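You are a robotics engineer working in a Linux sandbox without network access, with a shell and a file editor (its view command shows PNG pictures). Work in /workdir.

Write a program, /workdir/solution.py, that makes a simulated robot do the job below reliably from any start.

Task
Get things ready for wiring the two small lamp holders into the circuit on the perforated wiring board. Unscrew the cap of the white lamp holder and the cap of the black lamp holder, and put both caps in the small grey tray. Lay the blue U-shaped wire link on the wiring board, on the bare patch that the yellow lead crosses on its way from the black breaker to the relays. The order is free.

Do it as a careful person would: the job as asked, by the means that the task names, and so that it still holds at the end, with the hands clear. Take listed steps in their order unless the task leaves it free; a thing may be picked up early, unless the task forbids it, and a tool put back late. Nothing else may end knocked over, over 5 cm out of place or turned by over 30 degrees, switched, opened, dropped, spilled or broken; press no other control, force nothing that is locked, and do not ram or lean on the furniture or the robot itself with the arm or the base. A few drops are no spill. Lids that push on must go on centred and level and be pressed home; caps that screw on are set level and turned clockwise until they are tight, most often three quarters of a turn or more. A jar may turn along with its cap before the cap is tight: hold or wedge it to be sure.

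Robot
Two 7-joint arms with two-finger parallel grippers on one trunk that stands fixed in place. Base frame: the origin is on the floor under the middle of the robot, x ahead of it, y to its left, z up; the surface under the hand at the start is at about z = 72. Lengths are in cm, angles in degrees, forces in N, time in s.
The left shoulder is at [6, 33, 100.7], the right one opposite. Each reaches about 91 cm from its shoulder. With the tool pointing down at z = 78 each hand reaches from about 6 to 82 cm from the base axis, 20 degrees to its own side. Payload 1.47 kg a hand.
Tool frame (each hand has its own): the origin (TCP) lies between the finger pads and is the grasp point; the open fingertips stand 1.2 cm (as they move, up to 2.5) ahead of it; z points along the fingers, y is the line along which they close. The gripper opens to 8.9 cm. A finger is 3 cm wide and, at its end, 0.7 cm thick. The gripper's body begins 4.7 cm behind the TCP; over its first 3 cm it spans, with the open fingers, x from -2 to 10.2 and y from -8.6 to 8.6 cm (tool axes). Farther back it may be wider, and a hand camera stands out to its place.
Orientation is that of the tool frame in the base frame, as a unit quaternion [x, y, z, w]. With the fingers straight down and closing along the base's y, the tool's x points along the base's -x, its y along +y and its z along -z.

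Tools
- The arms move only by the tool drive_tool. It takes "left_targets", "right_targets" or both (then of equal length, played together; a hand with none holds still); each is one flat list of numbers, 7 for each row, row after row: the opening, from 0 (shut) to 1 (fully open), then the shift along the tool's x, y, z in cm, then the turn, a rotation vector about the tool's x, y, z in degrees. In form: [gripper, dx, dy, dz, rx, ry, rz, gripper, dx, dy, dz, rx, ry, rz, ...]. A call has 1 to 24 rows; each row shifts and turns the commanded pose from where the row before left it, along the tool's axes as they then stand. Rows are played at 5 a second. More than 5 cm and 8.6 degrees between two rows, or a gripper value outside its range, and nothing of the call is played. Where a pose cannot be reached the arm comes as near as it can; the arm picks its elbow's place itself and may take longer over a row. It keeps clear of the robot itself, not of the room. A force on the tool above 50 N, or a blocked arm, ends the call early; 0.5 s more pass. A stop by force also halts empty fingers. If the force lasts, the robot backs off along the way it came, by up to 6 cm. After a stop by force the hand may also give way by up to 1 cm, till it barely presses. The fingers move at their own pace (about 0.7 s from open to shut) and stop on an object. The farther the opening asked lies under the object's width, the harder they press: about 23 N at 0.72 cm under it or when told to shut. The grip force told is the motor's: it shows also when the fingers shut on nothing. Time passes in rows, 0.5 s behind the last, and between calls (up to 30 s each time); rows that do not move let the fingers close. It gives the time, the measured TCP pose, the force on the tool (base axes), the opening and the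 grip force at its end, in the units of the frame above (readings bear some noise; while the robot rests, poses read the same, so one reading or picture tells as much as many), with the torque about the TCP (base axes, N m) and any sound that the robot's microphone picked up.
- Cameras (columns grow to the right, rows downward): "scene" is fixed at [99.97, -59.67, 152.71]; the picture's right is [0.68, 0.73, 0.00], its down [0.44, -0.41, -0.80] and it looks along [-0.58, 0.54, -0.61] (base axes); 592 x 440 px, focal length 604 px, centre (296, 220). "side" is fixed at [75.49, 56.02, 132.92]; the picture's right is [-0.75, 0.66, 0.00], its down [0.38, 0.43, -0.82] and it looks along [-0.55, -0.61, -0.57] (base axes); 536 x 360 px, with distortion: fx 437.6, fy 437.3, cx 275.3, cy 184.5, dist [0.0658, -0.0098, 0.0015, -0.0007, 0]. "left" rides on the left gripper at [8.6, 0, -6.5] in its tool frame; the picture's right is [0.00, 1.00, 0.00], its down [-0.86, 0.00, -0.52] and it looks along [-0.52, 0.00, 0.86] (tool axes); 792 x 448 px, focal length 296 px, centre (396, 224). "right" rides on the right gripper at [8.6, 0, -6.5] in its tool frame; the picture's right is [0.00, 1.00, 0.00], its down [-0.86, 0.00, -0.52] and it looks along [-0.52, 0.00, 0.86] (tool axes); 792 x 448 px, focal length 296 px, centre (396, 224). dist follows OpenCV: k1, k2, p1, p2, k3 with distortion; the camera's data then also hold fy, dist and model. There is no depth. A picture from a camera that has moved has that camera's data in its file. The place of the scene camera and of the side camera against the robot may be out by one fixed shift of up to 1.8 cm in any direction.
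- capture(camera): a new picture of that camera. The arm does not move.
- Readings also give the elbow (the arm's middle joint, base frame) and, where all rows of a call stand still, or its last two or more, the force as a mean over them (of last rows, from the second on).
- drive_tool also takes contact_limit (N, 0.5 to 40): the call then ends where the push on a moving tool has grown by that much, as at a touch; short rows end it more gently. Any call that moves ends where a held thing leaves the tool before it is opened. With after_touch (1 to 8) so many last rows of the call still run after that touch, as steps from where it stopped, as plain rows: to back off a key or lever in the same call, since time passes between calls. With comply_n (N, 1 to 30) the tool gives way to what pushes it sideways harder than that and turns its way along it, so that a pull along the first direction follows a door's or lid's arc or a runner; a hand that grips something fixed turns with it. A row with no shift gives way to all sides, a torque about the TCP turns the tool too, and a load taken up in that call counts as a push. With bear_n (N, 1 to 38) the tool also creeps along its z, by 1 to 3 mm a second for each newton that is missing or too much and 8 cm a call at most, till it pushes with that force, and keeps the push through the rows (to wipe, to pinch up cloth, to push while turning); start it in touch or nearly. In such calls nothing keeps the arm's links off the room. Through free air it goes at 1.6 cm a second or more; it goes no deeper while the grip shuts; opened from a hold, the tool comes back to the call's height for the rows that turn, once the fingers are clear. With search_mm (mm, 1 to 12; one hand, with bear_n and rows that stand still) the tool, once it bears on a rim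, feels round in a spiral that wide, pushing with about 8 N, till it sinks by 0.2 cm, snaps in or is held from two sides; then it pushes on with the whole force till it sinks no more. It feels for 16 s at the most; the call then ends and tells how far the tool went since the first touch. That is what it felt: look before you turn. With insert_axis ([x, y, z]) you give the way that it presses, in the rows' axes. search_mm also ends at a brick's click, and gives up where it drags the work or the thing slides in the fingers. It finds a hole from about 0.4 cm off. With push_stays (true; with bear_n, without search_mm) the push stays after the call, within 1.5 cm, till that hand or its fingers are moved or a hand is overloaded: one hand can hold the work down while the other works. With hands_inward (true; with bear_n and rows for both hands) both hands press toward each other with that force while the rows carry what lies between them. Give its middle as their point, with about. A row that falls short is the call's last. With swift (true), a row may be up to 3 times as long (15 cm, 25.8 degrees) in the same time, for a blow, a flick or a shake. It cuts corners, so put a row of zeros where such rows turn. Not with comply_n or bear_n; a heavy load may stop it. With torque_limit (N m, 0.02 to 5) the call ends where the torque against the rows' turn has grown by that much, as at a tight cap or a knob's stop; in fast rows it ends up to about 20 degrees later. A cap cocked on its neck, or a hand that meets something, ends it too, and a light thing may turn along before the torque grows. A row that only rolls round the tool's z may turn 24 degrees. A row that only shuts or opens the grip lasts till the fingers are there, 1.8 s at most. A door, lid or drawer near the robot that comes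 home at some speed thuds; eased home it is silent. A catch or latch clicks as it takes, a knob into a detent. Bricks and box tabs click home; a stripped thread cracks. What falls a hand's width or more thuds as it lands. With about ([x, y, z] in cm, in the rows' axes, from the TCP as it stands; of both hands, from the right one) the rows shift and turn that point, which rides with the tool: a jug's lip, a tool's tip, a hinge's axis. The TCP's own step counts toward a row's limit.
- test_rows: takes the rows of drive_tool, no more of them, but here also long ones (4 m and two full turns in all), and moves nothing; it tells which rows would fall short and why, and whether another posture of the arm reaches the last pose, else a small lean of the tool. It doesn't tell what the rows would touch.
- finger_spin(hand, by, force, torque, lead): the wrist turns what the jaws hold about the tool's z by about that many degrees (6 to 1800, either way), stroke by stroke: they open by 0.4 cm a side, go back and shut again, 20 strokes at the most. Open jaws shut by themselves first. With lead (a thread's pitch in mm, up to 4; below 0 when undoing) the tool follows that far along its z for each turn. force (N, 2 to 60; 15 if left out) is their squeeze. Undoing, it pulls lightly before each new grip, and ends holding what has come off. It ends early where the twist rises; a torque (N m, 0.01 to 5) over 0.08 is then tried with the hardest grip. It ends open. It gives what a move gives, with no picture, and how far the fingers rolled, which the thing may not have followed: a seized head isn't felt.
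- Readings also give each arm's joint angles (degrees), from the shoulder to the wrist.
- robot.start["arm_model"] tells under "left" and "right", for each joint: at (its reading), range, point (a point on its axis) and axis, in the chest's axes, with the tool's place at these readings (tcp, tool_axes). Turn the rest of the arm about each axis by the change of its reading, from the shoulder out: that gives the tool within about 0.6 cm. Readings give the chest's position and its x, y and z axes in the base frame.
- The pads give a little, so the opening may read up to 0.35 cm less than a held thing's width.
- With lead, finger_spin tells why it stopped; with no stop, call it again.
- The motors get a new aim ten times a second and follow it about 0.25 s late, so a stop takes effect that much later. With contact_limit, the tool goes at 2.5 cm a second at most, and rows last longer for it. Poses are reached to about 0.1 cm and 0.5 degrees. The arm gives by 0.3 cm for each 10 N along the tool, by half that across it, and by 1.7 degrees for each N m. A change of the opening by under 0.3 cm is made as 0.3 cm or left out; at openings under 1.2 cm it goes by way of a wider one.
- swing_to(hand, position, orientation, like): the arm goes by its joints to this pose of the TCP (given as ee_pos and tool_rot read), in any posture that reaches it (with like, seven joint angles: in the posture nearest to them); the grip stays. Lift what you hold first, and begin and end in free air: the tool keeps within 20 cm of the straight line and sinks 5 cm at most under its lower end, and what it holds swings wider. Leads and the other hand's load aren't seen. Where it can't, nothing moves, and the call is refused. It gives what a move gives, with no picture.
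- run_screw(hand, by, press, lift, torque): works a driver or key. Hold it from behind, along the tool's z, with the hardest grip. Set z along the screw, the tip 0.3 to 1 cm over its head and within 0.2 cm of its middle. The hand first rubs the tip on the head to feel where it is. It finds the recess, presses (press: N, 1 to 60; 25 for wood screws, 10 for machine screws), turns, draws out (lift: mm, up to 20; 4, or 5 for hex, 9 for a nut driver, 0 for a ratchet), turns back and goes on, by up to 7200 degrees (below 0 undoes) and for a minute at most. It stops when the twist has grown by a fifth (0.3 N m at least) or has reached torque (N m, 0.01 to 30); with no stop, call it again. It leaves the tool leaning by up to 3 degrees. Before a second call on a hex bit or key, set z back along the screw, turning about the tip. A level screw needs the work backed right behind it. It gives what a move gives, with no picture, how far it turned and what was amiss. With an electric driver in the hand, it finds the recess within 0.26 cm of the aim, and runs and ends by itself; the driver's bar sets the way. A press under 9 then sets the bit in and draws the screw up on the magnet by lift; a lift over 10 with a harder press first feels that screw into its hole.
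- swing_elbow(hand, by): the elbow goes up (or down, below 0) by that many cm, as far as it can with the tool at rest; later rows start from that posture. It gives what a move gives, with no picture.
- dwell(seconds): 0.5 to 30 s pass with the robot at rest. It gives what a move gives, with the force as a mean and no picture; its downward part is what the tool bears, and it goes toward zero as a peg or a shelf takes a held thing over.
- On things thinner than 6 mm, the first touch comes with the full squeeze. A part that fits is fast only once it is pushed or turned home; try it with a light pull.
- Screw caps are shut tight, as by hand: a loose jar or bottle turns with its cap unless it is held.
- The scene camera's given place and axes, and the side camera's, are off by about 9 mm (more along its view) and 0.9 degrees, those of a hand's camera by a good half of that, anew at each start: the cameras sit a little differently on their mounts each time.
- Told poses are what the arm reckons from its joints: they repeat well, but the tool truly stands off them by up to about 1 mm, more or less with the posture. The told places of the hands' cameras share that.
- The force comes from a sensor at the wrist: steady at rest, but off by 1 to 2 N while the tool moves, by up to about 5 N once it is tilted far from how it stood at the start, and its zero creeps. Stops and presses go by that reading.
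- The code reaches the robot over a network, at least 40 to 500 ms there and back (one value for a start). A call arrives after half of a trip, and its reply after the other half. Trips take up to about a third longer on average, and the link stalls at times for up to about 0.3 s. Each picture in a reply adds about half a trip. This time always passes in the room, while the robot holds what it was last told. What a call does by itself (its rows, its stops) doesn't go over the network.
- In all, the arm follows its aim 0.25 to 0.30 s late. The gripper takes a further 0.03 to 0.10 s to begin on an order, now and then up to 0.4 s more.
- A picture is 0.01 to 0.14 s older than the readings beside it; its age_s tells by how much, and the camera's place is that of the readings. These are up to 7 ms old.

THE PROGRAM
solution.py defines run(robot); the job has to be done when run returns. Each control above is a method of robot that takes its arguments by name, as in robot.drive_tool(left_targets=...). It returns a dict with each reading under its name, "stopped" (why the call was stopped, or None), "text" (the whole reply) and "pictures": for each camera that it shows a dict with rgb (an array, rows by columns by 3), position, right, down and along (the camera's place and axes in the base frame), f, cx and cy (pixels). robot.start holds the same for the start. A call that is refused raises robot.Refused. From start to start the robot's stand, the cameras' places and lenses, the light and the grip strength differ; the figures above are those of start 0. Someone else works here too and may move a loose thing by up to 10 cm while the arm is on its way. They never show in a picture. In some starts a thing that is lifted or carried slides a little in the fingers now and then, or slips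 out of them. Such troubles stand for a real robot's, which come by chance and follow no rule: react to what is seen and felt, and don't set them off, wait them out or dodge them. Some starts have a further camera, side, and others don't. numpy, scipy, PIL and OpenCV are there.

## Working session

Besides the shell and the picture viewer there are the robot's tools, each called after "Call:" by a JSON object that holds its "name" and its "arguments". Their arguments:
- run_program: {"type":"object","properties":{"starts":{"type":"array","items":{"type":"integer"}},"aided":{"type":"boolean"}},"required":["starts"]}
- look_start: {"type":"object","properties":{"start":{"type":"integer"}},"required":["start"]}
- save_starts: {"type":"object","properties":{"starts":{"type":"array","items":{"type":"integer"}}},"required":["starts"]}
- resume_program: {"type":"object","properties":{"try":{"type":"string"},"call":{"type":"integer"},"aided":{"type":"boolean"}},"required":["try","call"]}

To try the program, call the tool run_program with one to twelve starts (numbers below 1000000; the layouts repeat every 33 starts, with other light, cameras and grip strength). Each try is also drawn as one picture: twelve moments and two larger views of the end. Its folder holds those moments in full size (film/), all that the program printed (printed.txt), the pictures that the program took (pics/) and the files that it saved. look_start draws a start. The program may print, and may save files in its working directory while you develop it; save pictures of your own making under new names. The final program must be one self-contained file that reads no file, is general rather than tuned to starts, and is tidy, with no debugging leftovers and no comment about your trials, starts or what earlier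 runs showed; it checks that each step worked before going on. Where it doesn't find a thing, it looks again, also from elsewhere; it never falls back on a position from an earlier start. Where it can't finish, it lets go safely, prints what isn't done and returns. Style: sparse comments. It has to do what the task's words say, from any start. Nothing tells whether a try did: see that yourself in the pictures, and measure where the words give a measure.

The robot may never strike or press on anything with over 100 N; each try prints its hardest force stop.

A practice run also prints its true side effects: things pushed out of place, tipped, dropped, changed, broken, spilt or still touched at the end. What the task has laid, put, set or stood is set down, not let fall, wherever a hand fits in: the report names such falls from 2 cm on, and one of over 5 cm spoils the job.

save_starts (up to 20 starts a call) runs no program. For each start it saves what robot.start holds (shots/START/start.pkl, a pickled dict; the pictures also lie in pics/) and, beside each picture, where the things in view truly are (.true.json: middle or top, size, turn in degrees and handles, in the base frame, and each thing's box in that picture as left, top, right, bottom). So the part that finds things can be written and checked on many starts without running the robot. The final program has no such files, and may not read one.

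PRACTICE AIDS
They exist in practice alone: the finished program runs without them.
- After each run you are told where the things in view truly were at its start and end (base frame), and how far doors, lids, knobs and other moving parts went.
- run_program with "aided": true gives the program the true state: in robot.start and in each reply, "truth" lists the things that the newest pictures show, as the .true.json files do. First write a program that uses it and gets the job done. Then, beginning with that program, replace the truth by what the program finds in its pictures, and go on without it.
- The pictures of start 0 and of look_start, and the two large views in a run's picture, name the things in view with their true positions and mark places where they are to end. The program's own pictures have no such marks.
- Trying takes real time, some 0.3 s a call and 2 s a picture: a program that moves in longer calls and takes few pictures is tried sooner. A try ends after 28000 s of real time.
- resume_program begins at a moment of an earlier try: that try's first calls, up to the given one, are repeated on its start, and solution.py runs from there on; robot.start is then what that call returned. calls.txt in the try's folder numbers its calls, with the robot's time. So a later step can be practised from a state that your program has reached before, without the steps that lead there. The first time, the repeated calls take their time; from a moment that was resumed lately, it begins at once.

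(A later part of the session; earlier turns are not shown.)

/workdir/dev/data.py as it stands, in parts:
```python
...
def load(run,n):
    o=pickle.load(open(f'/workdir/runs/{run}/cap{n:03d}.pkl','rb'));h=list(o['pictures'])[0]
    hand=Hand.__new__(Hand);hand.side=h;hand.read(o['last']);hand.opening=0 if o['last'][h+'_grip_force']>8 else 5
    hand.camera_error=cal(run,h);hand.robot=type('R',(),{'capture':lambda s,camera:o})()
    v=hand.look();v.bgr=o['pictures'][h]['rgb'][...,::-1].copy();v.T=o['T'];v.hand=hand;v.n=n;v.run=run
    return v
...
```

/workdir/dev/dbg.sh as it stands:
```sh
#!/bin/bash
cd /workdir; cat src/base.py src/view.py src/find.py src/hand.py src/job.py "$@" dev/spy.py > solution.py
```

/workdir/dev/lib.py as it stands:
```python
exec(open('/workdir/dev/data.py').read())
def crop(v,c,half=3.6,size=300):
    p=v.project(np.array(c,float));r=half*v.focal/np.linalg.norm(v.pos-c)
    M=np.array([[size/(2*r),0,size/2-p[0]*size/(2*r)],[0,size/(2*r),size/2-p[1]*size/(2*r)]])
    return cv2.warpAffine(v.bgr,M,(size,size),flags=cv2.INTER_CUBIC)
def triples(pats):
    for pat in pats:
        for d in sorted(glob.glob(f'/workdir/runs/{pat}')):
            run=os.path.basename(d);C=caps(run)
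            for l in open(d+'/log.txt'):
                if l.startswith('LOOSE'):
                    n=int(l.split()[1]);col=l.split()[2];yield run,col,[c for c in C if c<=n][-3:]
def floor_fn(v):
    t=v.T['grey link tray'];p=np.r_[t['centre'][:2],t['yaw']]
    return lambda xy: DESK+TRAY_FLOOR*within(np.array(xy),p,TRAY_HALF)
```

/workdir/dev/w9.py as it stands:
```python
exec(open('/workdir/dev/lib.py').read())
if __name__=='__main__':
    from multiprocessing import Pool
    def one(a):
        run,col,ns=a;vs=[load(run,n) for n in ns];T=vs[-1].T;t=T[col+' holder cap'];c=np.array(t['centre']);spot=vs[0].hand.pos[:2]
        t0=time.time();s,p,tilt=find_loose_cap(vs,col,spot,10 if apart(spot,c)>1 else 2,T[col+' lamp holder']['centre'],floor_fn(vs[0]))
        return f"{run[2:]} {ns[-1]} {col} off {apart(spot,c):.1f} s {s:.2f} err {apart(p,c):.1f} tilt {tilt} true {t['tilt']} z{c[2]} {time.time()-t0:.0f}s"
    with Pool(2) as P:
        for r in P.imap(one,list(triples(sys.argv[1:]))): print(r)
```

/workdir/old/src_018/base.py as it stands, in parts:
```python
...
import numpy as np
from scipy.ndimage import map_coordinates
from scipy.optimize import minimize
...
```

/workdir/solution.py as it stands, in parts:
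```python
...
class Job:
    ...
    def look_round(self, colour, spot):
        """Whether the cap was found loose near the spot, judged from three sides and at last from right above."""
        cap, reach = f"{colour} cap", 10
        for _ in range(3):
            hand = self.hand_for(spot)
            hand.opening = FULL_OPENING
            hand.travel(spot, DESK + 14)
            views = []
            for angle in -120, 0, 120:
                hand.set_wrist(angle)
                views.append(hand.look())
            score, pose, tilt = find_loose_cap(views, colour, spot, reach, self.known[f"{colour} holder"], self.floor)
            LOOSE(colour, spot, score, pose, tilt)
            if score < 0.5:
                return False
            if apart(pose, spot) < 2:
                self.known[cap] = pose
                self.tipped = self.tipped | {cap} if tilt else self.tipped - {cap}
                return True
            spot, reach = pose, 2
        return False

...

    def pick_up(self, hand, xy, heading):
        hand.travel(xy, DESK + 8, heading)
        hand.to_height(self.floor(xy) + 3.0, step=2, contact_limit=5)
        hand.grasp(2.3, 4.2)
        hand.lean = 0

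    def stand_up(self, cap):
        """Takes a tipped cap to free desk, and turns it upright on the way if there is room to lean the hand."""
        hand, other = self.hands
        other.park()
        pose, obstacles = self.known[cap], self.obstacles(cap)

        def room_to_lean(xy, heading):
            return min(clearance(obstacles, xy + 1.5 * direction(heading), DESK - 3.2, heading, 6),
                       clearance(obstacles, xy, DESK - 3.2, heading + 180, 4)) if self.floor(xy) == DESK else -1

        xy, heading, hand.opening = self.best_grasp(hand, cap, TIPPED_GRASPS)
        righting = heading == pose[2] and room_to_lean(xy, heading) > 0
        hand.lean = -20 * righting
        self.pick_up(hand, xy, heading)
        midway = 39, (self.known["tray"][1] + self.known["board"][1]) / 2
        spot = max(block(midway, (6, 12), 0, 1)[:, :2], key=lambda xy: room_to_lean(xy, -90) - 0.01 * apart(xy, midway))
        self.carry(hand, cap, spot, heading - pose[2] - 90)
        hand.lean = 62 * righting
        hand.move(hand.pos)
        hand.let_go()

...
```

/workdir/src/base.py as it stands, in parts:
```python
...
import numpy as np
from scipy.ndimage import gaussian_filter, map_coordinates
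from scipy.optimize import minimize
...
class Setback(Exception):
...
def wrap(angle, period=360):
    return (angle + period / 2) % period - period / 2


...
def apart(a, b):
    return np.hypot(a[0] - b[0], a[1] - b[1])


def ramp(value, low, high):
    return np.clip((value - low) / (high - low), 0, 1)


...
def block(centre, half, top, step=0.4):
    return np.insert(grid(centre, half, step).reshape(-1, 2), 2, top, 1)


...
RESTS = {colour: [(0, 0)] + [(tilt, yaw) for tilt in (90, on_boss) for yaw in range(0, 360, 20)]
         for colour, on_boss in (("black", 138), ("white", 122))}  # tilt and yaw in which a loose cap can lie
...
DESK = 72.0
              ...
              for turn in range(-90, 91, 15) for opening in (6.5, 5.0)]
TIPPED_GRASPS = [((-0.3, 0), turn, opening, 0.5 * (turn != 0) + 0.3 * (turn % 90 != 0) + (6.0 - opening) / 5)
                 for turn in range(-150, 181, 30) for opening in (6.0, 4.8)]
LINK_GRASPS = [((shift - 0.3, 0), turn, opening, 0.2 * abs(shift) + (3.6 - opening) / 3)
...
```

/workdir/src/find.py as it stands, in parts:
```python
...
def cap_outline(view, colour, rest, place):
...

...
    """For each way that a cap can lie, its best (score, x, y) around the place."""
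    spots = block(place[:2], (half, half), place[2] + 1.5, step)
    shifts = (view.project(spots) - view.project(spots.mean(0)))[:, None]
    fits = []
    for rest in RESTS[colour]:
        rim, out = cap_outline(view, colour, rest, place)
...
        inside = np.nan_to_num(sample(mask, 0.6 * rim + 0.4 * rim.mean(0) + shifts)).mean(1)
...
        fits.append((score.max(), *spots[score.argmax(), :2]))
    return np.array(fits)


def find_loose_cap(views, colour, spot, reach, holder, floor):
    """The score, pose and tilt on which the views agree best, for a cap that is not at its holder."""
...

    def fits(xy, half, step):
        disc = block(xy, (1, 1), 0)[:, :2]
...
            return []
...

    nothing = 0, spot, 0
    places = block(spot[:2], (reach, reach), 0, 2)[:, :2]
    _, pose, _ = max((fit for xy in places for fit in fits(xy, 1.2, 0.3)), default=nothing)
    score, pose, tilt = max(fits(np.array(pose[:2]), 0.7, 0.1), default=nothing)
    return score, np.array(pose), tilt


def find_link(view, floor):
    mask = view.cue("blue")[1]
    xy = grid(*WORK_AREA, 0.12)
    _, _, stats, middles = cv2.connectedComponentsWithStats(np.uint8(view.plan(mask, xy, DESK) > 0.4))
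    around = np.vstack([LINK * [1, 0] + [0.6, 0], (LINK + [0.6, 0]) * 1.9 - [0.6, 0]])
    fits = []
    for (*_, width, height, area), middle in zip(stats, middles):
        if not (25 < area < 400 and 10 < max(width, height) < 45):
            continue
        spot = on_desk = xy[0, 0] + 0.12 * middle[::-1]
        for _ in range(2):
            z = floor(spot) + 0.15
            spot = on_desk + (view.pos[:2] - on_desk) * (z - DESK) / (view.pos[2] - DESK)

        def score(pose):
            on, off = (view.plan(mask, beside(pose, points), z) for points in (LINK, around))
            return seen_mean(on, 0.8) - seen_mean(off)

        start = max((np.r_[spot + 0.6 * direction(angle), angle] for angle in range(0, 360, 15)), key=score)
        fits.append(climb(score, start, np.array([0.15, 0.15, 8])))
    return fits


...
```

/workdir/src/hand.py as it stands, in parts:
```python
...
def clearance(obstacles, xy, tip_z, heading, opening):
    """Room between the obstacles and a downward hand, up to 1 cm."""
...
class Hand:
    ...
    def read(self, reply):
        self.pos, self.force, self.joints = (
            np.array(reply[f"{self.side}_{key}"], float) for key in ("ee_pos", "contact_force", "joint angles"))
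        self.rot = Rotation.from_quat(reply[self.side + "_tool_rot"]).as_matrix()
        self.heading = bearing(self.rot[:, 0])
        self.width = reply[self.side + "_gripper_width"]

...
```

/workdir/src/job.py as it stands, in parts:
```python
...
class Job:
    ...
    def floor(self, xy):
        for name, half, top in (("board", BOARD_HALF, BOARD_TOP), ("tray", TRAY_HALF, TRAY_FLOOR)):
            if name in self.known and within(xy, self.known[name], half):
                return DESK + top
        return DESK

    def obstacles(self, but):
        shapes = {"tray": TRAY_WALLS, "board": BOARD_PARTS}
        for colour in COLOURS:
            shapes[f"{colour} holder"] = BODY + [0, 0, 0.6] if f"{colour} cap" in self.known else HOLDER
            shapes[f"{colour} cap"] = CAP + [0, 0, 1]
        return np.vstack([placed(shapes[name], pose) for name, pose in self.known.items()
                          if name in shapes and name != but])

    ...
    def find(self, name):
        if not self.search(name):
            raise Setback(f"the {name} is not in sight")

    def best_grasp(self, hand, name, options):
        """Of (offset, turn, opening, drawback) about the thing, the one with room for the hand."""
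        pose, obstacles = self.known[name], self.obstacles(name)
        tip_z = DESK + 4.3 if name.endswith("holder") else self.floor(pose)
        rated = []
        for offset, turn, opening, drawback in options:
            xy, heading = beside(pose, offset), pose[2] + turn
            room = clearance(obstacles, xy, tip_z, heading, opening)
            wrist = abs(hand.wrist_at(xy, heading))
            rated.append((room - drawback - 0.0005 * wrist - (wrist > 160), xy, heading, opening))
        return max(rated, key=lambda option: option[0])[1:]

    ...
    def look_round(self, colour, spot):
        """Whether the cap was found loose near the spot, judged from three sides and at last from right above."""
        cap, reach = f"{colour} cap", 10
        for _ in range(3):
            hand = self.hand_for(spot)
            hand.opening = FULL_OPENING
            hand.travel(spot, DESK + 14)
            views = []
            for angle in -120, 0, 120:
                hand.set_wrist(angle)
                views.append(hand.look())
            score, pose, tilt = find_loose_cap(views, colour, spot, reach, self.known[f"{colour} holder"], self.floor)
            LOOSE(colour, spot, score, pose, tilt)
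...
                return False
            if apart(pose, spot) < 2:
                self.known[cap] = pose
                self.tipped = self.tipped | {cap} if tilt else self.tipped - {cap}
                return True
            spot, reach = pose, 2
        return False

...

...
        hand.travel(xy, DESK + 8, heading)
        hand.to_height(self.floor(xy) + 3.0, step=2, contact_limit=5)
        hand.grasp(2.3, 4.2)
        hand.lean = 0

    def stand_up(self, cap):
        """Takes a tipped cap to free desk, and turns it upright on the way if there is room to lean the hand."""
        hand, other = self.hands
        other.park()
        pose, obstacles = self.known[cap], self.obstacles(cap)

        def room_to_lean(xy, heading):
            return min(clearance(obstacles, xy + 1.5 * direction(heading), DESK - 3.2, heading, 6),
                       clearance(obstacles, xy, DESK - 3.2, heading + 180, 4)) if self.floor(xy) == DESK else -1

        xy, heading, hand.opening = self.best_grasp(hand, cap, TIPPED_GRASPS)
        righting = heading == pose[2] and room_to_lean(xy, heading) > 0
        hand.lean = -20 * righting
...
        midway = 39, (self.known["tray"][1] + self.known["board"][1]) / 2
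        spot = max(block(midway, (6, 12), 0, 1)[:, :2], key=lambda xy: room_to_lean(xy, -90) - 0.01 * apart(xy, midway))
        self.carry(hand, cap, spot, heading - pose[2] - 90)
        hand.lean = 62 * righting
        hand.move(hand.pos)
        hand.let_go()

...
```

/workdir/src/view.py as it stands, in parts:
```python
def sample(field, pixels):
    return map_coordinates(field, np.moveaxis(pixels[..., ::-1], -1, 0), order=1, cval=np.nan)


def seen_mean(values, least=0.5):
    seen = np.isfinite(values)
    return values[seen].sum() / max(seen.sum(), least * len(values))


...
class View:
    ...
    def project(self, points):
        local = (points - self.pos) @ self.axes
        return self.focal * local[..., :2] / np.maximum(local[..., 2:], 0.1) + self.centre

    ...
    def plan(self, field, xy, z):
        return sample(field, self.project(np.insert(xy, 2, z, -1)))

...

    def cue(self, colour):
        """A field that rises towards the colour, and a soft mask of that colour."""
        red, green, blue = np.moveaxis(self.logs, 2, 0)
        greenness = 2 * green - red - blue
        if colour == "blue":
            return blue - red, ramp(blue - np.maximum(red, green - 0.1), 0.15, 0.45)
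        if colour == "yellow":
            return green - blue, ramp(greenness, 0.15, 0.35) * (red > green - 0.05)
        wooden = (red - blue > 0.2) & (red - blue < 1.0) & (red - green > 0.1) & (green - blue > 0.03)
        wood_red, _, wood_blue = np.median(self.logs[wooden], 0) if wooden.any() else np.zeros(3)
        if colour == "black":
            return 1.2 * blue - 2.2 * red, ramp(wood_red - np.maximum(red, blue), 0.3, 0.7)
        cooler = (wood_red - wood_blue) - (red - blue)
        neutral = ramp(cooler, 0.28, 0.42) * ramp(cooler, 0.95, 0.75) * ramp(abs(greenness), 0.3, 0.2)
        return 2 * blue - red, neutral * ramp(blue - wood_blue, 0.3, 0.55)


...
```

```bash
cd /workdir && python3 - <<'E'
def sub(f,a,b):
    s=open(f).read(); assert s.count(a)==1,(f,a,s.count(a)); open(f,'w').write(s.replace(a,b))
sub('src/view.py','''    def cue(self, colour):''','''    def edges(self):
        """Each pixel's edge direction as a complex number of twice that angle, so that light and dark may swap."""
        down, right = np.nan_to_num(np.gradient(self.logs, axis=(0, 1)))
        slopes = (right + 1j * down) ** 2
        return gaussian_filter(slopes.sum(2), 1.2) / (gaussian_filter(abs(slopes).sum(2), 1.2) + 0.0004)

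    def cue(self, colour):''')
sub('src/base.py','import map_coordinates','import gaussian_filter, map_coordinates')
s=open('src/find.py').read()
a=s.index('def fit_cap');b=s.index('def find_link')
s=s[:a]+'''def fit_cap(view, edges, mask, colour, place, half, step):
    """For each way that a cap can lie, its best (score, x, y) around the place."""
    spots = block(place[:2], (half, half), place[2] + 1.5, step)
    shifts = (view.project(spots) - view.project(spots.mean(0)))[:, None]
    fits = []
    for rest in RESTS[colour]:
        rim, out = cap_outline(view, colour, rest, place)
        aligned = np.nan_to_num((sample(edges, rim + shifts) * (out @ [1, -1j]) ** 2).real).mean(1)
        inside = np.nan_to_num(sample(mask, 0.6 * rim + 0.4 * rim.mean(0) + shifts)).mean(1)
        score = aligned * ramp(inside, 0.1, 0.5)
        fits.append((score.max(), *spots[score.argmax(), :2]))
    return np.array(fits)


def find_loose_cap(views, colour, spot, reach, holder, floor):
    """The score, pose and tilt on which the views agree best, for a cap that is not at its holder."""
    looks = [(view, view.edges(), view.cue(colour)[1]) for view in views]

    def fits(xy, half, step):
        disc = block(xy, (1, 1), 0)[:, :2]
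        if np.mean([seen_mean(view.plan(mask, disc, DESK + 1.5)) for view, _, mask in looks]) < 0.25:
            return []
        means = np.mean([fit_cap(*look, colour, np.r_[xy, floor(xy)], half, step) for look in looks], 0)
        return [(score, (x, y, yaw), tilt) for (score, x, y), (tilt, yaw) in zip(means, RESTS[colour])
                if apart((x, y), holder) > 2.8]

    nothing = 0, spot, 0
    places = block(spot[:2], (reach, reach), 0, 2)[:, :2]
    _, pose, _ = max((fit for xy in places for fit in fits(xy, 1.2, 0.3)), default=nothing)
    score, pose, tilt = max(fits(np.array(pose[:2]), 0.7, 0.1), default=nothing)
    return score, np.array(pose), tilt


'''+s[b:]
open('src/find.py','w').write(s)
sub('src/job.py','if score < 0.5:','if score < 0.55:')
sub('src/job.py','''    def pick_up(self, hand, xy, heading):
''','''    def pick_up(self, hand, cap, xy, heading):
        if clearance(self.obstacles(cap), xy, self.floor(xy), heading, 3.5) < -0.6:
            raise Setback(f"there is no room for the fingers at the {cap}")
''')
s=open('src/job.py').read().replace('self.pick_up(hand, xy, heading)','self.pick_up(hand, cap, xy, heading)');open('src/job.py','w').write(s)
E
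cat > dev/w12.py <<'E'
exec(open('/workdir/dev/lib.py').read())
# which grasps are there for a cap at various places in the tray / near the holder
job=Job.__new__(Job);job.known={'tray':np.array([38,13,0.]),'board':np.array([44,-27,0.]),'black holder':np.array([45,0,0.]),'white holder':np.array([40,25,0.]),'white cap':None,'black cap':np.array([0,0,0.])}
d=pickle.load(open('/workdir/shots/2/start.pkl','rb'));hand=Hand.__new__(Hand);hand.side='left';hand.sign=1;hand.shoulder=np.array([6,33.]);hand.read(d)
for xy in [(38,13),(38,17),(38,17.4),(44.4,13),(44.4,17),(43.5,16.2),(38,20.8),(40,21.4),(42.5,21.5),(41.3,0),(45,3.7),(43,5.2)]:
    out=[]
    for yaw in (0,40,80,140,200,260):
        job.known['white cap']=np.r_[xy,yaw]
        p,h,o=job.best_grasp(hand,'white cap',TIPPED_GRASPS);ob=job.obstacles('white cap')
        out.append(f"{wrap(h-yaw):4.0f}/{o}/{clearance(ob,p,job.floor(p),h,o):+.1f}/{clearance(ob,p,job.floor(p),h,3.5):+.1f}")
    print(xy,*out)
E
python3 dev/w12.py; export OMP_NUM_THREADS=1; timeout 500 python3 dev/w9.py '020_start2[47]' | awk '{print $3,$7,$9,$11,$13,$15}' | tr '\n' ';'
```

```text
(38, 13)    0/6.0/+1.0/+1.0    0/6.0/+0.9/+1.0    0/6.0/+1.0/+1.0   90/6.0/+1.0/+1.0    0/6.0/+0.9/+1.0    0/6.0/+1.0/+1.0
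(38, 17)  -90/6.0/+0.2/+0.2 -120/6.0/-0.3/-0.1    0/6.0/-0.2/-0.0  120/6.0/-0.3/-0.1   60/6.0/-0.5/-0.3    0/6.0/-0.7/-0.5
(38, 17.4)  -90/6.0/-0.2/-0.2 -120/6.0/-0.6/-0.4    0/6.0/-0.5/-0.3  120/6.0/-0.6/-0.4    0/6.0/-1.5/-1.5    0/6.0/-1.0/-0.9
(44.4, 13)    0/6.0/+0.6/+0.6  -30/6.0/-0.1/+0.1  -90/6.0/-0.3/-0.1 -150/6.0/-0.6/-0.4    0/6.0/-1.0/-0.7   90/6.0/-0.4/-0.2
(44.4, 17)    0/6.0/-1.6/-1.3    0/4.8/-1.3/-0.9    0/6.0/-1.7/-1.1 -180/4.8/-1.3/-1.0    0/6.0/-1.7/-1.4    0/6.0/-1.6/-1.2
(43.5, 16.2)    0/4.8/-1.1/-0.5    0/4.8/-0.8/-0.4    0/4.8/-0.9/-0.4 -180/4.8/-0.7/-0.4    0/4.8/-1.2/-0.6    0/4.8/-1.0/-0.5
(38, 20.8)  -90/6.0/+0.2/+0.2 -120/6.0/-0.6/-0.4    0/6.0/-0.7/-0.5  120/6.0/-0.6/-0.4   60/6.0/-0.4/-0.2    0/6.0/-0.2/-0.0
(40, 21.4)  -90/6.0/-0.3/-0.3 -120/6.0/-0.2/-0.2    0/6.0/-0.2/-0.1  120/6.0/-0.2/-0.2   90/6.0/-0.5/-0.5    0/6.0/-0.7/-0.7
(42.5, 21.5)  -90/6.0/-0.4/-0.4 -120/6.0/-0.0/+0.1    0/6.0/-0.6/-0.6  150/6.0/-0.5/-0.1   90/6.0/-0.2/+0.0   30/6.0/-0.1/-0.0
(41.3, 0)    0/6.0/+0.1/+0.1    0/6.0/-0.8/-0.8  -90/6.0/-0.3/-0.3 -150/6.0/-0.5/-0.5    0/6.0/-0.7/-0.7   90/6.0/-0.3/-0.3
(45, 3.7)  -90/6.0/-0.2/-0.2 -120/6.0/-0.4/-0.4    0/6.0/-0.6/-0.6  120/6.0/-0.4/-0.4   60/6.0/-0.1/-0.1    0/6.0/+0.0/+0.0
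(43, 5.2)  -90/6.0/+0.2/+0.2 -120/6.0/-0.3/-0.1    0/6.0/-0.2/+0.0  120/6.0/-0.3/-0.1   60/6.0/-0.5/-0.4    0/6.0/-0.7/-0.5
white 0.73 0.1 122 122 6s;white 0.75 0.0 122 122 1s;white 0.67 0.1 122 122 3s;white 0.72 0.1 122 122 1s;black 0.78 0.4 138 38 1s;black 0.82 0.7 138 38 1s;white 0.88 0.1 0 6 5s;white 0.88 0.1 0 6 1s;white 0.86 0.1 0 6 5s;white 0.84 0.1 0 6 1s;white 0.68 0.1 122 122 4s;white 0.70 0.1 122 122 1s;white 0.69 0.1 122 122 5s;white 0.72 0.1 122 122 1s;white 0.64 0.3 122 114 5s;white 0.62 0.2 122 114 1s;white 0.84 0.1 0 6 5s;white 0.84 0.1 0 6 1s;black 0.66 0.0 90 97 1s;black 0.66 0.0 90 97 1s;
```

```bash
cd /workdir && python3 - <<'E'
def sub(f,a,b):
    s=open(f).read(); assert s.count(a)==1,(f,a,s.count(a)); open(f,'w').write(s.replace(a,b))
sub('src/job.py','rated.append((room - drawback - 0.0005 * wrist - (wrist > 160), xy, heading, opening))','rated.append((min(room, 5 * room) - drawback - 0.0005 * wrist - 10 * (wrist > 160), xy, heading, opening))')
sub('src/base.py','''TIPPED_GRASPS = [((-0.3, 0), turn, opening, 0.5 * (turn != 0) + 0.3 * (turn % 90 != 0) + (6.0 - opening) / 5)
                 for turn in range(-150, 181, 30) for opening in (6.0, 4.8)]''','''TIPPED_GRASPS = [((-0.2, 0), turn, opening, 0.5 * (turn != 0) + 0.3 * (turn % 90 != 0) + (6.0 - opening) / 5)
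                 for turn in range(-165, 181, 15) for opening in (6.0, 4.8)]''')
E
python3 dev/w12.py; python3 dev/mkdrop.py "{2:dict(black=[2.0,9],white=[2,7]),4:dict(black=[7.3,7],white=[6,5]),5:dict(black=[8,6],white=[8,8]),7:dict(black=[6.5,6],white=[5,9]),8:dict(black=[3.3,5],white=[7,7])}" && dev/dbg.sh dev/drop.py && python3 -m py_compile solution.py && echo ok
```

```text
(38, 13)    0/6.0/+1.0/+1.0    0/6.0/+1.0/+1.0    0/6.0/+1.0/+1.0 -180/6.0/+1.0/+1.0    0/6.0/+0.9/+1.0    0/6.0/+1.0/+1.0
(38, 17)  -90/6.0/+0.2/+0.2 -135/6.0/-0.0/+0.1 -165/6.0/+0.0/+0.1  135/6.0/-0.0/+0.1   75/6.0/-0.2/-0.1   15/6.0/-0.3/-0.2
(38, 17.4)  -90/6.0/-0.2/-0.2 -135/4.8/-0.3/-0.3 -165/6.0/-0.3/-0.2  135/4.8/-0.3/-0.3   75/6.0/-0.6/-0.5   15/4.8/-0.6/-0.6
(44.4, 13)    0/6.0/+0.5/+0.5  -45/6.0/+0.1/+0.2  -75/6.0/-0.0/+0.1 -135/6.0/-0.2/-0.1  165/4.8/-0.2/-0.1  105/4.8/-0.0/+0.0
(44.4, 17)    0/6.0/-1.5/-1.3    0/4.8/-1.3/-0.9 -120/4.8/-1.3/-1.0 -180/4.8/-1.3/-0.9    0/6.0/-1.6/-1.3    0/6.0/-1.6/-1.2
(43.5, 16.2)  -90/4.8/-0.7/-0.0  -90/4.8/-0.6/-0.2  -30/4.8/-0.7/-0.3 -180/4.8/-0.8/-0.5 -150/4.8/-0.9/-0.5  150/4.8/-0.8/-0.5
(38, 20.8)  -90/6.0/+0.2/+0.2 -135/6.0/-0.3/-0.2 -165/6.0/-0.3/-0.2  135/6.0/-0.3/-0.2   75/6.0/-0.1/+0.0    0/4.8/-0.2/-0.1
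(40, 21.4)  -90/6.0/-0.3/-0.3 -135/6.0/-0.2/-0.2    0/6.0/-0.2/-0.2  135/6.0/-0.2/-0.2   75/6.0/-0.4/-0.4    0/6.0/-0.6/-0.6
(42.5, 21.5)  -75/4.8/+0.0/+0.1 -120/6.0/+0.0/+0.1 -165/6.0/-0.0/-0.0  135/6.0/-0.1/-0.1   90/4.8/-0.1/+0.0   30/4.8/-0.1/+0.1
(41.3, 0)    0/6.0/+0.0/+0.0  -45/6.0/-0.1/-0.1  -75/6.0/-0.2/-0.2 -135/6.0/-0.4/-0.4  165/6.0/-0.4/-0.4   90/6.0/-0.3/-0.3
(45, 3.7)  -90/6.0/-0.2/-0.2 -120/6.0/-0.4/-0.4    0/6.0/-0.5/-0.5  135/6.0/-0.4/-0.4   60/6.0/-0.2/-0.2    0/6.0/-0.1/-0.1
(43, 5.2)  -90/6.0/+0.2/+0.2 -135/6.0/-0.0/+0.1 -165/6.0/+0.1/+0.1  135/6.0/+0.0/+0.1   75/6.0/-0.2/-0.1   15/6.0/-0.3/-0.2
ok
```

Call:
{"name": "run_program", "arguments": {"starts": [2,4,5,7,8], "aided": true}}

```text
start 2: the program ran to its end; ended at 1022 s after 572 calls; force stops 0; side effects: holder black/cap tipped; picture: runs/021_start2/film.png
truly, at the start (base frame, cm): blue wire link middle [32.3, 3.0, 72.1], turned 0.0 degrees; free corner of the practice board top [46.5, -20.0, 73.6], turned -90.0 degrees; white lamp holder middle [40.0, 25.0, 73.7], turned -90.0 degrees; black lamp holder middle [45.0, 0.0, 73.7], turned -90.0 degrees; first relay dial cover middle [49.3, -25.3, 81.4], turned to -0.0 degrees (shut 0.0, open 110.0); first relay current dial middle [49.5, -25.4, 81.1], turned to 0.0 degrees (shut 0.0, open 126.0); first relay test button middle [49.5, -26.7, 81.4], slid to -0.0 (shut 0.0, open 0.2); first relay reset button middle [48.9, -27.9, 81.2], slid to -0.0 (shut 0.0, open 0.2); feed lead relay end middle [47.0, -25.0, 79.6], turned -3.0 degrees; second relay dial cover middle [49.1, -30.0, 81.4], turned to -0.0 degrees (shut 0.0, open 110.0); second relay current dial middle [49.2, -30.1, 81.1], turned to 63.0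 degrees (shut 0.0, open 126.0); second relay test button middle [49.3, -31.4, 81.4], slid to -0.0 (shut 0.0, open 0.2); second relay reset button middle [48.6, -32.6, 81.2], slid to -0.0 (shut 0.0, open 0.2); yellow feed lead middle [42.0, -18.7, 77.0]; breaker lever middle [38.1, -19.4, 76.9], turned to -22.0 degrees (shut -22.0, open 22.0); white holder cap middle [40.0, 25.0, 76.8], turned -90.0 degrees
truly, at the end (base frame, cm): blue wire link middle [48.0, -18.8, 73.7], turned 89.0 degrees; free corner of the practice board top [46.5, -20.0, 73.6], turned -90.0 degrees; white lamp holder middle [40.0, 24.9, 73.7], turned -88.0 degrees; black lamp holder middle [44.9, 0.4, 73.7], turned -87.0 degrees; second relay dial cover middle [49.1, -30.0, 81.4], turned to -0.0 degrees (shut 0.0, open 110.0); green rocker switch middle [38.1, -28.7, 75.4], turned to -8.0 degrees (shut -8.0, open 8.0); first relay dial cover middle [49.3, -25.3, 81.4], turned to -0.0 degrees (shut 0.0, open 110.0); red switch lead middle [39.3, -25.9, 74.2]; red switch lead end middle [37.4, -23.4, 74.5], turned 91.0 degrees; breaker lever middle [38.1, -19.4, 76.9], turned to -22.0 degrees (shut -22.0, open 22.0); wiring practice board middle [44.0, -27.0, 76.6], turned -90.0 degrees; yellow feed lead middle [42.0, -18.7, 77.0]; white charging cable middle [50.1, 34.9, 74.9]; white charger middle [54.0, 46.9, 77.1], turned -77.0 degrees; feed lead breaker end middle [37.2, -16.0, 74.5], turned -89.0 degrees; black lamp cord middle [34.6, 60.1, 73.8]
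truly, parts that move: first relay dial cover turns from 0 (shut) to 110 (open) degrees: -0 at the start, -0 to -0 on the way, -0 at the end; first relay current dial turns from 0 (shut) to 126 (open) degrees: 0 at the start, 0 to 0 on the way, 0 at the end; first relay test button slides from 0 (shut) to 2 (open) mm: -0 at the start, -0 to -0 on the way, -0 at the end; first relay reset button slides from 0 (shut) to 2 (open) mm: -0 at the start, -0 to -0 on the way, -0 at the end; second relay dial cover turns from 0 (shut) to 110 (open) degrees: -0 at the start, -0 to -0 on the way, -0 at the end; second relay current dial turns from 0 (shut) to 126 (open) degrees: 63 at the start, 63 to 63 on the way, 63 at the end; second relay test button slides from 0 (shut) to 2 (open) mm: -0 at the start, -0 to -0 on the way, -0 at the end; second relay reset button slides from 0 (shut) to 2 (open) mm: -0 at the start, -0 to -0 on the way, -0 at the end
PLAN {'black': [2.0, 9], 'white': [2, 7]}
Setback: harness drop
Setback: harness drop
Setback: harness drop
Done.

start 4: the program ran to its end; ended at 1807 s after 1003 calls; force stops 0; side effects: holder white/cap tipped; pressed on wall pier with the arm or base; picture: runs/021_start4/film.png
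truly, at the start (base frame, cm): blue wire link middle [32.3, -2.0, 72.1], turned 0.0 degrees; free corner of the practice board top [46.5, -25.0, 73.6], turned -90.0 degrees; white lamp holder middle [40.0, 20.0, 73.7], turned -90.0 degrees; black lamp holder middle [45.0, -5.0, 73.7], turned -90.0 degrees; first relay dial cover middle [49.3, -30.3, 81.4], turned to -0.0 degrees (shut 0.0, open 110.0); first relay current dial middle [49.5, -30.3, 81.1], turned to 0.0 degrees (shut 0.0, open 126.0); first relay test button middle [49.5, -31.7, 81.4], slid to -0.0 (shut 0.0, open 0.2); first relay reset button middle [48.9, -32.9, 81.2], slid to -0.0 (shut 0.0, open 0.2); feed lead relay end middle [47.0, -30.0, 79.6], turned -3.0 degrees; second relay dial cover middle [49.1, -35.0, 81.4], turned to -0.0 degrees (shut 0.0, open 110.0); second relay current dial middle [49.2, -35.1, 81.1], turned to 63.0 degrees (shut 0.0, open 126.0); second relay test button middle [49.3, -36.4, 81.4], slid to -0.0 (shut 0.0, open 0.2); yellow feed lead middle [42.0, -23.6, 77.0]; second relay reset button middle [48.7, -37.6, 81.2], slid to -0.0 (shut 0.0, open 0.2); first relay first lower screw middle [45.9, -29.9, 76.2], turned to 0.0 degrees (shut 0.0, open 540.0); breaker lever middle [38.1, -24.4, 76.9], turned to -22.0 degrees (shut -22.0, open 22.0)
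truly, at the end (base frame, cm): blue wire link middle [48.6, -24.2, 73.7], turned 90.0 degrees; free corner of the practice board top [46.5, -25.0, 73.6], turned -90.0 degrees; white lamp holder middle [40.0, 20.1, 73.7], turned -84.0 degrees; black lamp holder middle [44.9, -5.2, 73.7], turned -77.0 degrees; second relay dial cover middle [49.1, -35.0, 81.4], turned to -0.0 degrees (shut 0.0, open 110.0); green rocker switch middle [38.1, -33.7, 75.4], turned to -8.0 degrees (shut -8.0, open 8.0); first relay dial cover middle [49.3, -30.3, 81.4], turned to -0.0 degrees (shut 0.0, open 110.0); breaker lever middle [38.1, -24.4, 76.9], turned to -22.0 degrees (shut -22.0, open 22.0); breaker front load screw middle [37.4, -27.6, 75.1], turned to 0.0 degrees (shut 0.0, open 540.0); red switch lead end middle [37.4, -28.4, 74.5], turned 91.0 degrees; breaker rear load screw middle [39.0, -27.6, 75.1], turned to 0.0 degrees (shut 0.0, open 540.0); red switch lead middle [39.3, -30.9, 74.2]; yellow feed lead middle [42.0, -23.6, 77.0]; wiring practice board middle [44.0, -32.0, 76.6], turned -90.0 degrees; feed lead breaker end middle [37.2, -21.0, 74.5], turned -89.0 degrees; black lamp cord middle [34.6, 55.1, 73.8]
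truly, parts that move: first relay dial cover turns from 0 (shut) to 110 (open) degrees: -0 at the start, -0 to -0 on the way, -0 at the end; first relay current dial turns from 0 (shut) to 126 (open) degrees: 0 at the start, 0 to 0 on the way, 0 at the end; first relay test button slides from 0 (shut) to 2 (open) mm: -0 at the start, -0 to -0 on the way, -0 at the end; first relay reset button slides from 0 (shut) to 2 (open) mm: -0 at the start, -0 to -0 on the way, -0 at the end; second relay dial cover turns from 0 (shut) to 110 (open) degrees: -0 at the start, -0 to -0 on the way, -0 at the end; second relay current dial turns from 0 (shut) to 126 (open) degrees: 63 at the start, 63 to 63 on the way, 63 at the end; second relay test button slides from 0 (shut) to 2 (open) mm: -0 at the start, -0 to -0 on the way, -0 at the end; second relay reset button slides from 0 (shut) to 2 (open) mm: -0 at the start, -0 to -0 on the way, -0 at the end
PLAN {'black': [7.3, 7], 'white': [6, 5]}
Setback: harness drop
Setback: harness drop
Setback: stopped in row 5 (left hand): the arm was blocked; the commanded pose is now the measured one
Setback: stopped in row 2 (left hand): the arm was blocked; the commanded pose is now the measured one
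Setback: stopped in row 2 (left hand): the arm was blocked (forearm on something outside); the commanded pose is now the measured one
Setback: stopped in row 7 (left hand): the arm was blocked (forearm on something outside); the commanded pose is now the measured one
Setback: stopped in row 9 (left hand): the arm was blocked (forearm on something outside); the commanded pose is now the measured one
Setback: stopped in row 9 (left hand): the arm was blocked (forearm on something outside); the commanded pose is now the measured one
Setback: harness drop
Setback: stopped in row 6 (left hand): the arm was blocked (forearm on something outside); the commanded pose is now the measured one
Setback: stopped in row 8 (left hand): the arm was blocked (forearm on something outside); the commanded pose is now the measured one
Setback: stopped in row 8 (left hand): the arm was blocked (forearm on something outside); the commanded pose is now the measured one
Setback: stopped in row 8 (left hand): the arm was blocked (forearm on something outside); the commanded pose is now the measured one
Setback: stopped in row 9 (left hand): the arm was blocked (forearm on something outside); the commanded pose is now the measured one
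Setback: stopped in row 9 (left hand): the arm was blocked (forearm on something outside); the commanded pose is now the measured one
Setback: stopped in row 4 (left hand): the arm was blocked; the commanded pose is now the measured one
Setback: there is no room for the fingers at the white cap
Setback: there is no room for the fingers at the white cap
Setback: there is no room for the fingers at the white cap
Setback: there is no room for the fingers at the white cap
Setback: there is no room for the fingers at the white cap
Setback: there is no room for the fingers at the white cap
Setback: there is no room for the fingers at the white cap
Setback: there is no room for the fingers at the white cap
Setback: there is no room for the fingers at the white cap
Setback: there is no room for the fingers at the white cap
Not done: the white cap in the tray

start 5: the program ran to its end; ended at 1560 s after 1009 calls; force stops 0; side effects: holder white/cap tipped; black link was pushed out of place; picture: runs/021_start5/film.png
truly, at the start (base frame, cm): blue wire link middle [32.3, 3.0, 72.1], turned 0.0 degrees; free corner of the practice board top [46.5, -20.0, 73.6], turned -90.0 degrees; white lamp holder middle [40.0, 25.0, 73.7], turned -90.0 degrees; black lamp holder middle [45.0, 0.0, 73.7], turned -90.0 degrees; first relay dial cover middle [49.3, -25.3, 81.4], turned to -0.0 degrees (shut 0.0, open 110.0); first relay current dial middle [49.5, -25.4, 81.1], turned to 0.0 degrees (shut 0.0, open 126.0); first relay test button middle [49.5, -26.7, 81.4], slid to -0.0 (shut 0.0, open 0.2); first relay reset button middle [48.9, -27.9, 81.2], slid to -0.0 (shut 0.0, open 0.2); feed lead relay end middle [47.0, -25.0, 79.6], turned -3.0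 degrees; second relay dial cover middle [49.1, -30.0, 81.4], turned to -0.0 degrees (shut 0.0, open 110.0); second relay current dial middle [49.2, -30.1, 81.1], turned to 63.0 degrees (shut 0.0, open 126.0); second relay test button middle [49.3, -31.4, 81.4], slid to -0.0 (shut 0.0, open 0.2); yellow feed lead middle [42.0, -18.7, 77.0]; second relay reset button middle [48.6, -32.6, 81.2], slid to -0.0 (shut 0.0, open 0.2); breaker lever middle [38.1, -19.4, 76.9], turned to -22.0 degrees (shut -22.0, open 22.0); white holder cap middle [40.0, 25.0, 76.8], turned -90.0 degrees
truly, at the end (base frame, cm): blue wire link middle [48.6, -19.3, 73.7], turned 90.0 degrees; free corner of the practice board top [46.5, -20.0, 73.6], turned -90.0 degrees; white lamp holder middle [39.9, 25.0, 73.7], turned -87.0 degrees; black lamp holder middle [45.1, 0.1, 73.7], turned -86.0 degrees; second relay reset button middle [48.6, -32.6, 81.2], slid to -0.0 (shut 0.0, open 0.2); second relay test button middle [49.3, -31.4, 81.4], slid to -0.0 (shut 0.0, open 0.2); second relay dial cover middle [49.1, -30.0, 81.4], turned to -0.0 degrees (shut 0.0, open 110.0); green rocker switch middle [38.1, -28.7, 75.4], turned to -8.0 degrees (shut -8.0, open 8.0); first relay reset button middle [48.9, -27.9, 81.2], slid to -0.0 (shut 0.0, open 0.2); first relay test button middle [49.5, -26.7, 81.4], slid to -0.0 (shut 0.0, open 0.2); first relay dial cover middle [49.3, -25.3, 81.4], turned to -0.0 degrees (shut 0.0, open 110.0); red switch lead middle [39.3, -25.9, 74.2]; red switch lead end middle [37.4, -23.4, 74.5], turned 91.0 degrees; breaker lever middle [38.1, -19.4, 76.9], turned to -22.0 degrees (shut -22.0, open 22.0); wiring practice board middle [44.0, -27.0, 76.6], turned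 -90.0 degrees; white charging cable middle [50.1, 34.9, 74.9]
truly, parts that move: first relay dial cover turns from 0 (shut) to 110 (open) degrees: -0 at the start, -0 to -0 on the way, -0 at the end; first relay current dial turns from 0 (shut) to 126 (open) degrees: 0 at the start, 0 to 0 on the way, 0 at the end; first relay test button slides from 0 (shut) to 2 (open) mm: -0 at the start, -0 to -0 on the way, -0 at the end; first relay reset button slides from 0 (shut) to 2 (open) mm: -0 at the start, -0 to -0 on the way, -0 at the end; second relay dial cover turns from 0 (shut) to 110 (open) degrees: -0 at the start, -0 to -0 on the way, -0 at the end; second relay current dial turns from 0 (shut) to 126 (open) degrees: 63 at the start, 63 to 63 on the way, 63 at the end; second relay test button slides from 0 (shut) to 2 (open) mm: -0 at the start, -0 to -0 on the way, -0 at the end; second relay reset button slides from 0 (shut) to 2 (open) mm: -0 at the start, -0 to -0 on the way, -0 at the end
PLAN {'black': [8, 6], 'white': [8, 8]}
Setback: harness drop
Setback: harness drop
Setback: harness drop
Setback: harness drop
Not done: the white cap in the tray

start 7: the program ran to its end; ended at 990 s after 580 calls; force stops 0; side effects: none; picture: runs/021_start7/film.png
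truly, at the start (base frame, cm): blue wire link middle [32.3, -2.0, 72.1], turned 0.0 degrees; free corner of the practice board top [46.5, -25.0, 73.6], turned -90.0 degrees; white lamp holder middle [40.0, 20.0, 73.7], turned -90.0 degrees; black lamp holder middle [45.0, -5.0, 73.7], turned -90.0 degrees; first relay dial cover middle [49.3, -30.3, 81.4], turned to -0.0 degrees (shut 0.0, open 110.0); first relay test button middle [49.5, -31.7, 81.4], slid to -0.0 (shut 0.0, open 0.2); first relay reset button middle [48.9, -32.9, 81.2], slid to -0.0 (shut 0.0, open 0.2); feed lead relay end middle [47.0, -30.0, 79.6], turned -3.0 degrees; second relay dial cover middle [49.1, -35.0, 81.4], turned to -0.0 degrees (shut 0.0, open 110.0); second relay current dial middle [49.2, -35.1, 81.1], turned to 63.0 degrees (shut 0.0, open 126.0); second relay test button middle [49.3, -36.4, 81.4], slid to -0.0 (shut 0.0, open 0.2); yellow feed lead middle [42.0, -23.7, 77.0]; breaker lever middle [38.1, -24.4, 76.9], turned to -22.0 degrees (shut -22.0, open 22.0); second relay reset button middle [48.6, -37.6, 81.2], slid to -0.0 (shut 0.0, open 0.2); white holder cap middle [40.0, 20.0, 76.8], turned -90.0 degrees; feed lead breaker end middle [37.2, -21.0, 74.5], turned -89.0 degrees
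truly, at the end (base frame, cm): blue wire link middle [48.7, -24.6, 73.7], turned 91.0 degrees; free corner of the practice board top [46.5, -25.0, 73.6], turned -90.0 degrees; white lamp holder middle [40.1, 20.1, 73.7], turned -83.0 degrees; black lamp holder middle [45.0, -5.2, 73.7], turned -83.0 degrees; second relay reset button middle [48.6, -37.6, 81.2], slid to -0.0 (shut 0.0, open 0.2); second relay test button middle [49.3, -36.4, 81.4], slid to -0.0 (shut 0.0, open 0.2); second relay dial cover middle [49.1, -35.0, 81.4], turned to -0.0 degrees (shut 0.0, open 110.0); green rocker switch middle [38.1, -33.7, 75.4], turned to -8.0 degrees (shut -8.0, open 8.0); first relay test button middle [49.5, -31.7, 81.4], slid to -0.0 (shut 0.0, open 0.2); first relay dial cover middle [49.3, -30.3, 81.4], turned to -0.0 degrees (shut 0.0, open 110.0); breaker lever middle [38.1, -24.4, 76.9], turned to -22.0 degrees (shut -22.0, open 22.0); red switch lead end middle [37.4, -28.4, 74.5], turned 91.0 degrees; red switch lead middle [39.3, -30.9, 74.2]; yellow feed lead middle [42.0, -23.7, 77.0]; wiring practice board middle [44.0, -32.0, 76.6], turned -90.0 degrees; black lamp cord middle [34.6, 55.1, 73.8]
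truly, parts that move: first relay dial cover turns from 0 (shut) to 110 (open) degrees: -0 at the start, -0 to -0 on the way, -0 at the end; first relay test button slides from 0 (shut) to 2 (open) mm: -0 at the start, -0 to -0 on the way, -0 at the end; first relay reset button slides from 0 (shut) to 2 (open) mm: -0 at the start, -0 to -0 on the way, -0 at the end; second relay dial cover turns from 0 (shut) to 110 (open) degrees: -0 at the start, -0 to -0 on the way, -0 at the end; second relay current dial turns from 0 (shut) to 126 (open) degrees: 63 at the start, 63 to 63 on the way, 63 at the end; second relay test button slides from 0 (shut) to 2 (open) mm: -0 at the start, -0 to -0 on the way, -0 at the end; breaker lever turns from -22 (shut) to 22 (open) degrees: -22 at the start, -22 to -22 on the way, -22 at the end; second relay reset button slides from 0 (shut) to 2 (open) mm: -0 at the start, -0 to -0 on the way, -0 at the end
PLAN {'black': [6.5, 6], 'white': [5, 9]}
Setback: harness drop
Setback: harness drop
Setback: harness drop
Setback: harness drop
Done.

start 8: the program ran to its end; ended at 1327 s after 820 calls; force stops 0; side effects: none; picture: runs/021_start8/film.png
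truly, at the start (base frame, cm): blue wire link middle [32.3, 3.0, 72.1], turned 0.0 degrees; free corner of the practice board top [46.5, -20.0, 73.6], turned -90.0 degrees; white lamp holder middle [40.0, 25.0, 73.7], turned -90.0 degrees; black lamp holder middle [45.0, 0.0, 73.7], turned -90.0 degrees; white holder cap middle [40.0, 25.0, 76.8], turned -90.0 degrees; first relay dial cover middle [49.3, -25.3, 81.4], turned to -0.0 degrees (shut 0.0, open 110.0); breaker lever middle [38.1, -19.4, 76.9], turned to -22.0 degrees (shut -22.0, open 22.0); yellow feed lead middle [42.0, -18.6, 77.0]; feed lead relay end middle [47.0, -25.0, 79.6], turned -3.0 degrees; first relay test button middle [49.5, -26.7, 81.4], slid to -0.0 (shut 0.0, open 0.2); first relay reset button middle [48.9, -27.9, 81.2], slid to -0.0 (shut 0.0, open 0.2); feed lead breaker end middle [37.2, -16.0, 74.5], turned -89.0 degrees; black holder cap middle [45.0, 0.0, 76.8], turned -90.0 degrees; second relay dial cover middle [49.1, -30.0, 81.4], turned to -0.0 degrees (shut 0.0, open 110.0); second relay current dial middle [49.2, -30.1, 81.1], turned to 63.0 degrees (shut 0.0, open 126.0); second relay test button middle [49.3, -31.4, 81.4], slid to -0.0 (shut 0.0, open 0.2)
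truly, at the end (base frame, cm): blue wire link middle [48.5, -19.6, 73.7], turned 90.0 degrees; free corner of the practice board top [46.5, -20.0, 73.6], turned -90.0 degrees; white lamp holder middle [40.0, 25.0, 73.7], turned -86.0 degrees; black lamp holder middle [44.9, 0.1, 73.7], turned -85.0 degrees; second relay reset button middle [48.7, -32.6, 81.2], slid to -0.0 (shut 0.0, open 0.2); second relay test button middle [49.3, -31.4, 81.4], slid to -0.0 (shut 0.0, open 0.2); second relay dial cover middle [49.1, -30.0, 81.4], turned to -0.0 degrees (shut 0.0, open 110.0); green rocker switch middle [38.1, -28.7, 75.4], turned to -8.0 degrees (shut -8.0, open 8.0); first relay reset button middle [48.9, -27.9, 81.2], slid to -0.0 (shut 0.0, open 0.2); first relay test button middle [49.5, -26.7, 81.4], slid to -0.0 (shut 0.0, open 0.2); first relay dial cover middle [49.3, -25.3, 81.4], turned to -0.0 degrees (shut 0.0, open 110.0); red switch lead middle [39.3, -25.9, 74.2]; red switch lead end middle [37.4, -23.4, 74.5], turned 91.0 degrees; breaker lever middle [38.1, -19.4, 76.9], turned to -22.0 degrees (shut -22.0, open 22.0); wiring practice board middle [44.0, -27.0, 76.6], turned -90.0 degrees; white charging cable middle [50.1, 34.9, 74.9]
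truly, parts that move: first relay dial cover turns from 0 (shut) to 110 (open) degrees: -0 at the start, -0 to -0 on the way, -0 at the end; breaker lever turns from -22 (shut) to 22 (open) degrees: -22 at the start, -22 to -22 on the way, -22 at the end; first relay test button slides from 0 (shut) to 2 (open) mm: -0 at the start, -0 to -0 on the way, -0 at the end; first relay reset button slides from 0 (shut) to 2 (open) mm: -0 at the start, -0 to -0 on the way, -0 at the end; second relay dial cover turns from 0 (shut) to 110 (open) degrees: -0 at the start, -0 to -0 on the way, -0 at the end; second relay current dial turns from 0 (shut) to 126 (open) degrees: 63 at the start, 63 to 63 on the way, 63 at the end; second relay test button slides from 0 (shut) to 2 (open) mm: -0 at the start, -0 to -0 on the way, -0 at the end; second relay reset button slides from 0 (shut) to 2 (open) mm: -0 at the start, -0 to -0 on the way, -0 at the end
PLAN {'black': [3.3, 5], 'white': [7, 7]}
Setback: harness drop
Setback: harness drop
Setback: harness drop
Setback: stopped in row 3 (left hand): the force on the tool changed by as much as was asked; the commanded pose now lies on the row's line, as far along as the tool got
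Setback: stopped in row 3 (left hand): the force on the tool changed by as much as was asked; the commanded pose now lies on the row's line, as far along as the tool got
Setback: stopped in row 3 (left hand): the force on the tool changed by as much as was asked; the commanded pose now lies on the row's line, as far along as the tool got
Setback: stopped in row 3 (left hand): the force on the tool changed by as much as was asked; the commanded pose now lies on the row's line, as far along as the tool got
Setback: stopped in row 3 (left hand): the force on the tool changed by as much as was asked; the commanded pose now lies on the row's line, as far along as the tool got
Setback: stopped in row 3 (left hand): the force on the tool changed by as much as was asked; the commanded pose now lies on the row's line, as far along as the tool got
Setback: stopped in row 3 (left hand): the force on the tool changed by as much as was asked; the commanded pose now lies on the row's line, as far along as the tool got
Setback: stopped in row 3 (left hand): the force on the tool changed by as much as was asked; the commanded pose now lies on the row's line, as far along as the tool got
Setback: stopped in row 3 (left hand): the force on the tool changed by as much as was asked; the commanded pose now lies on the row's line, as far along as the tool got
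Setback: harness drop
Done.
```

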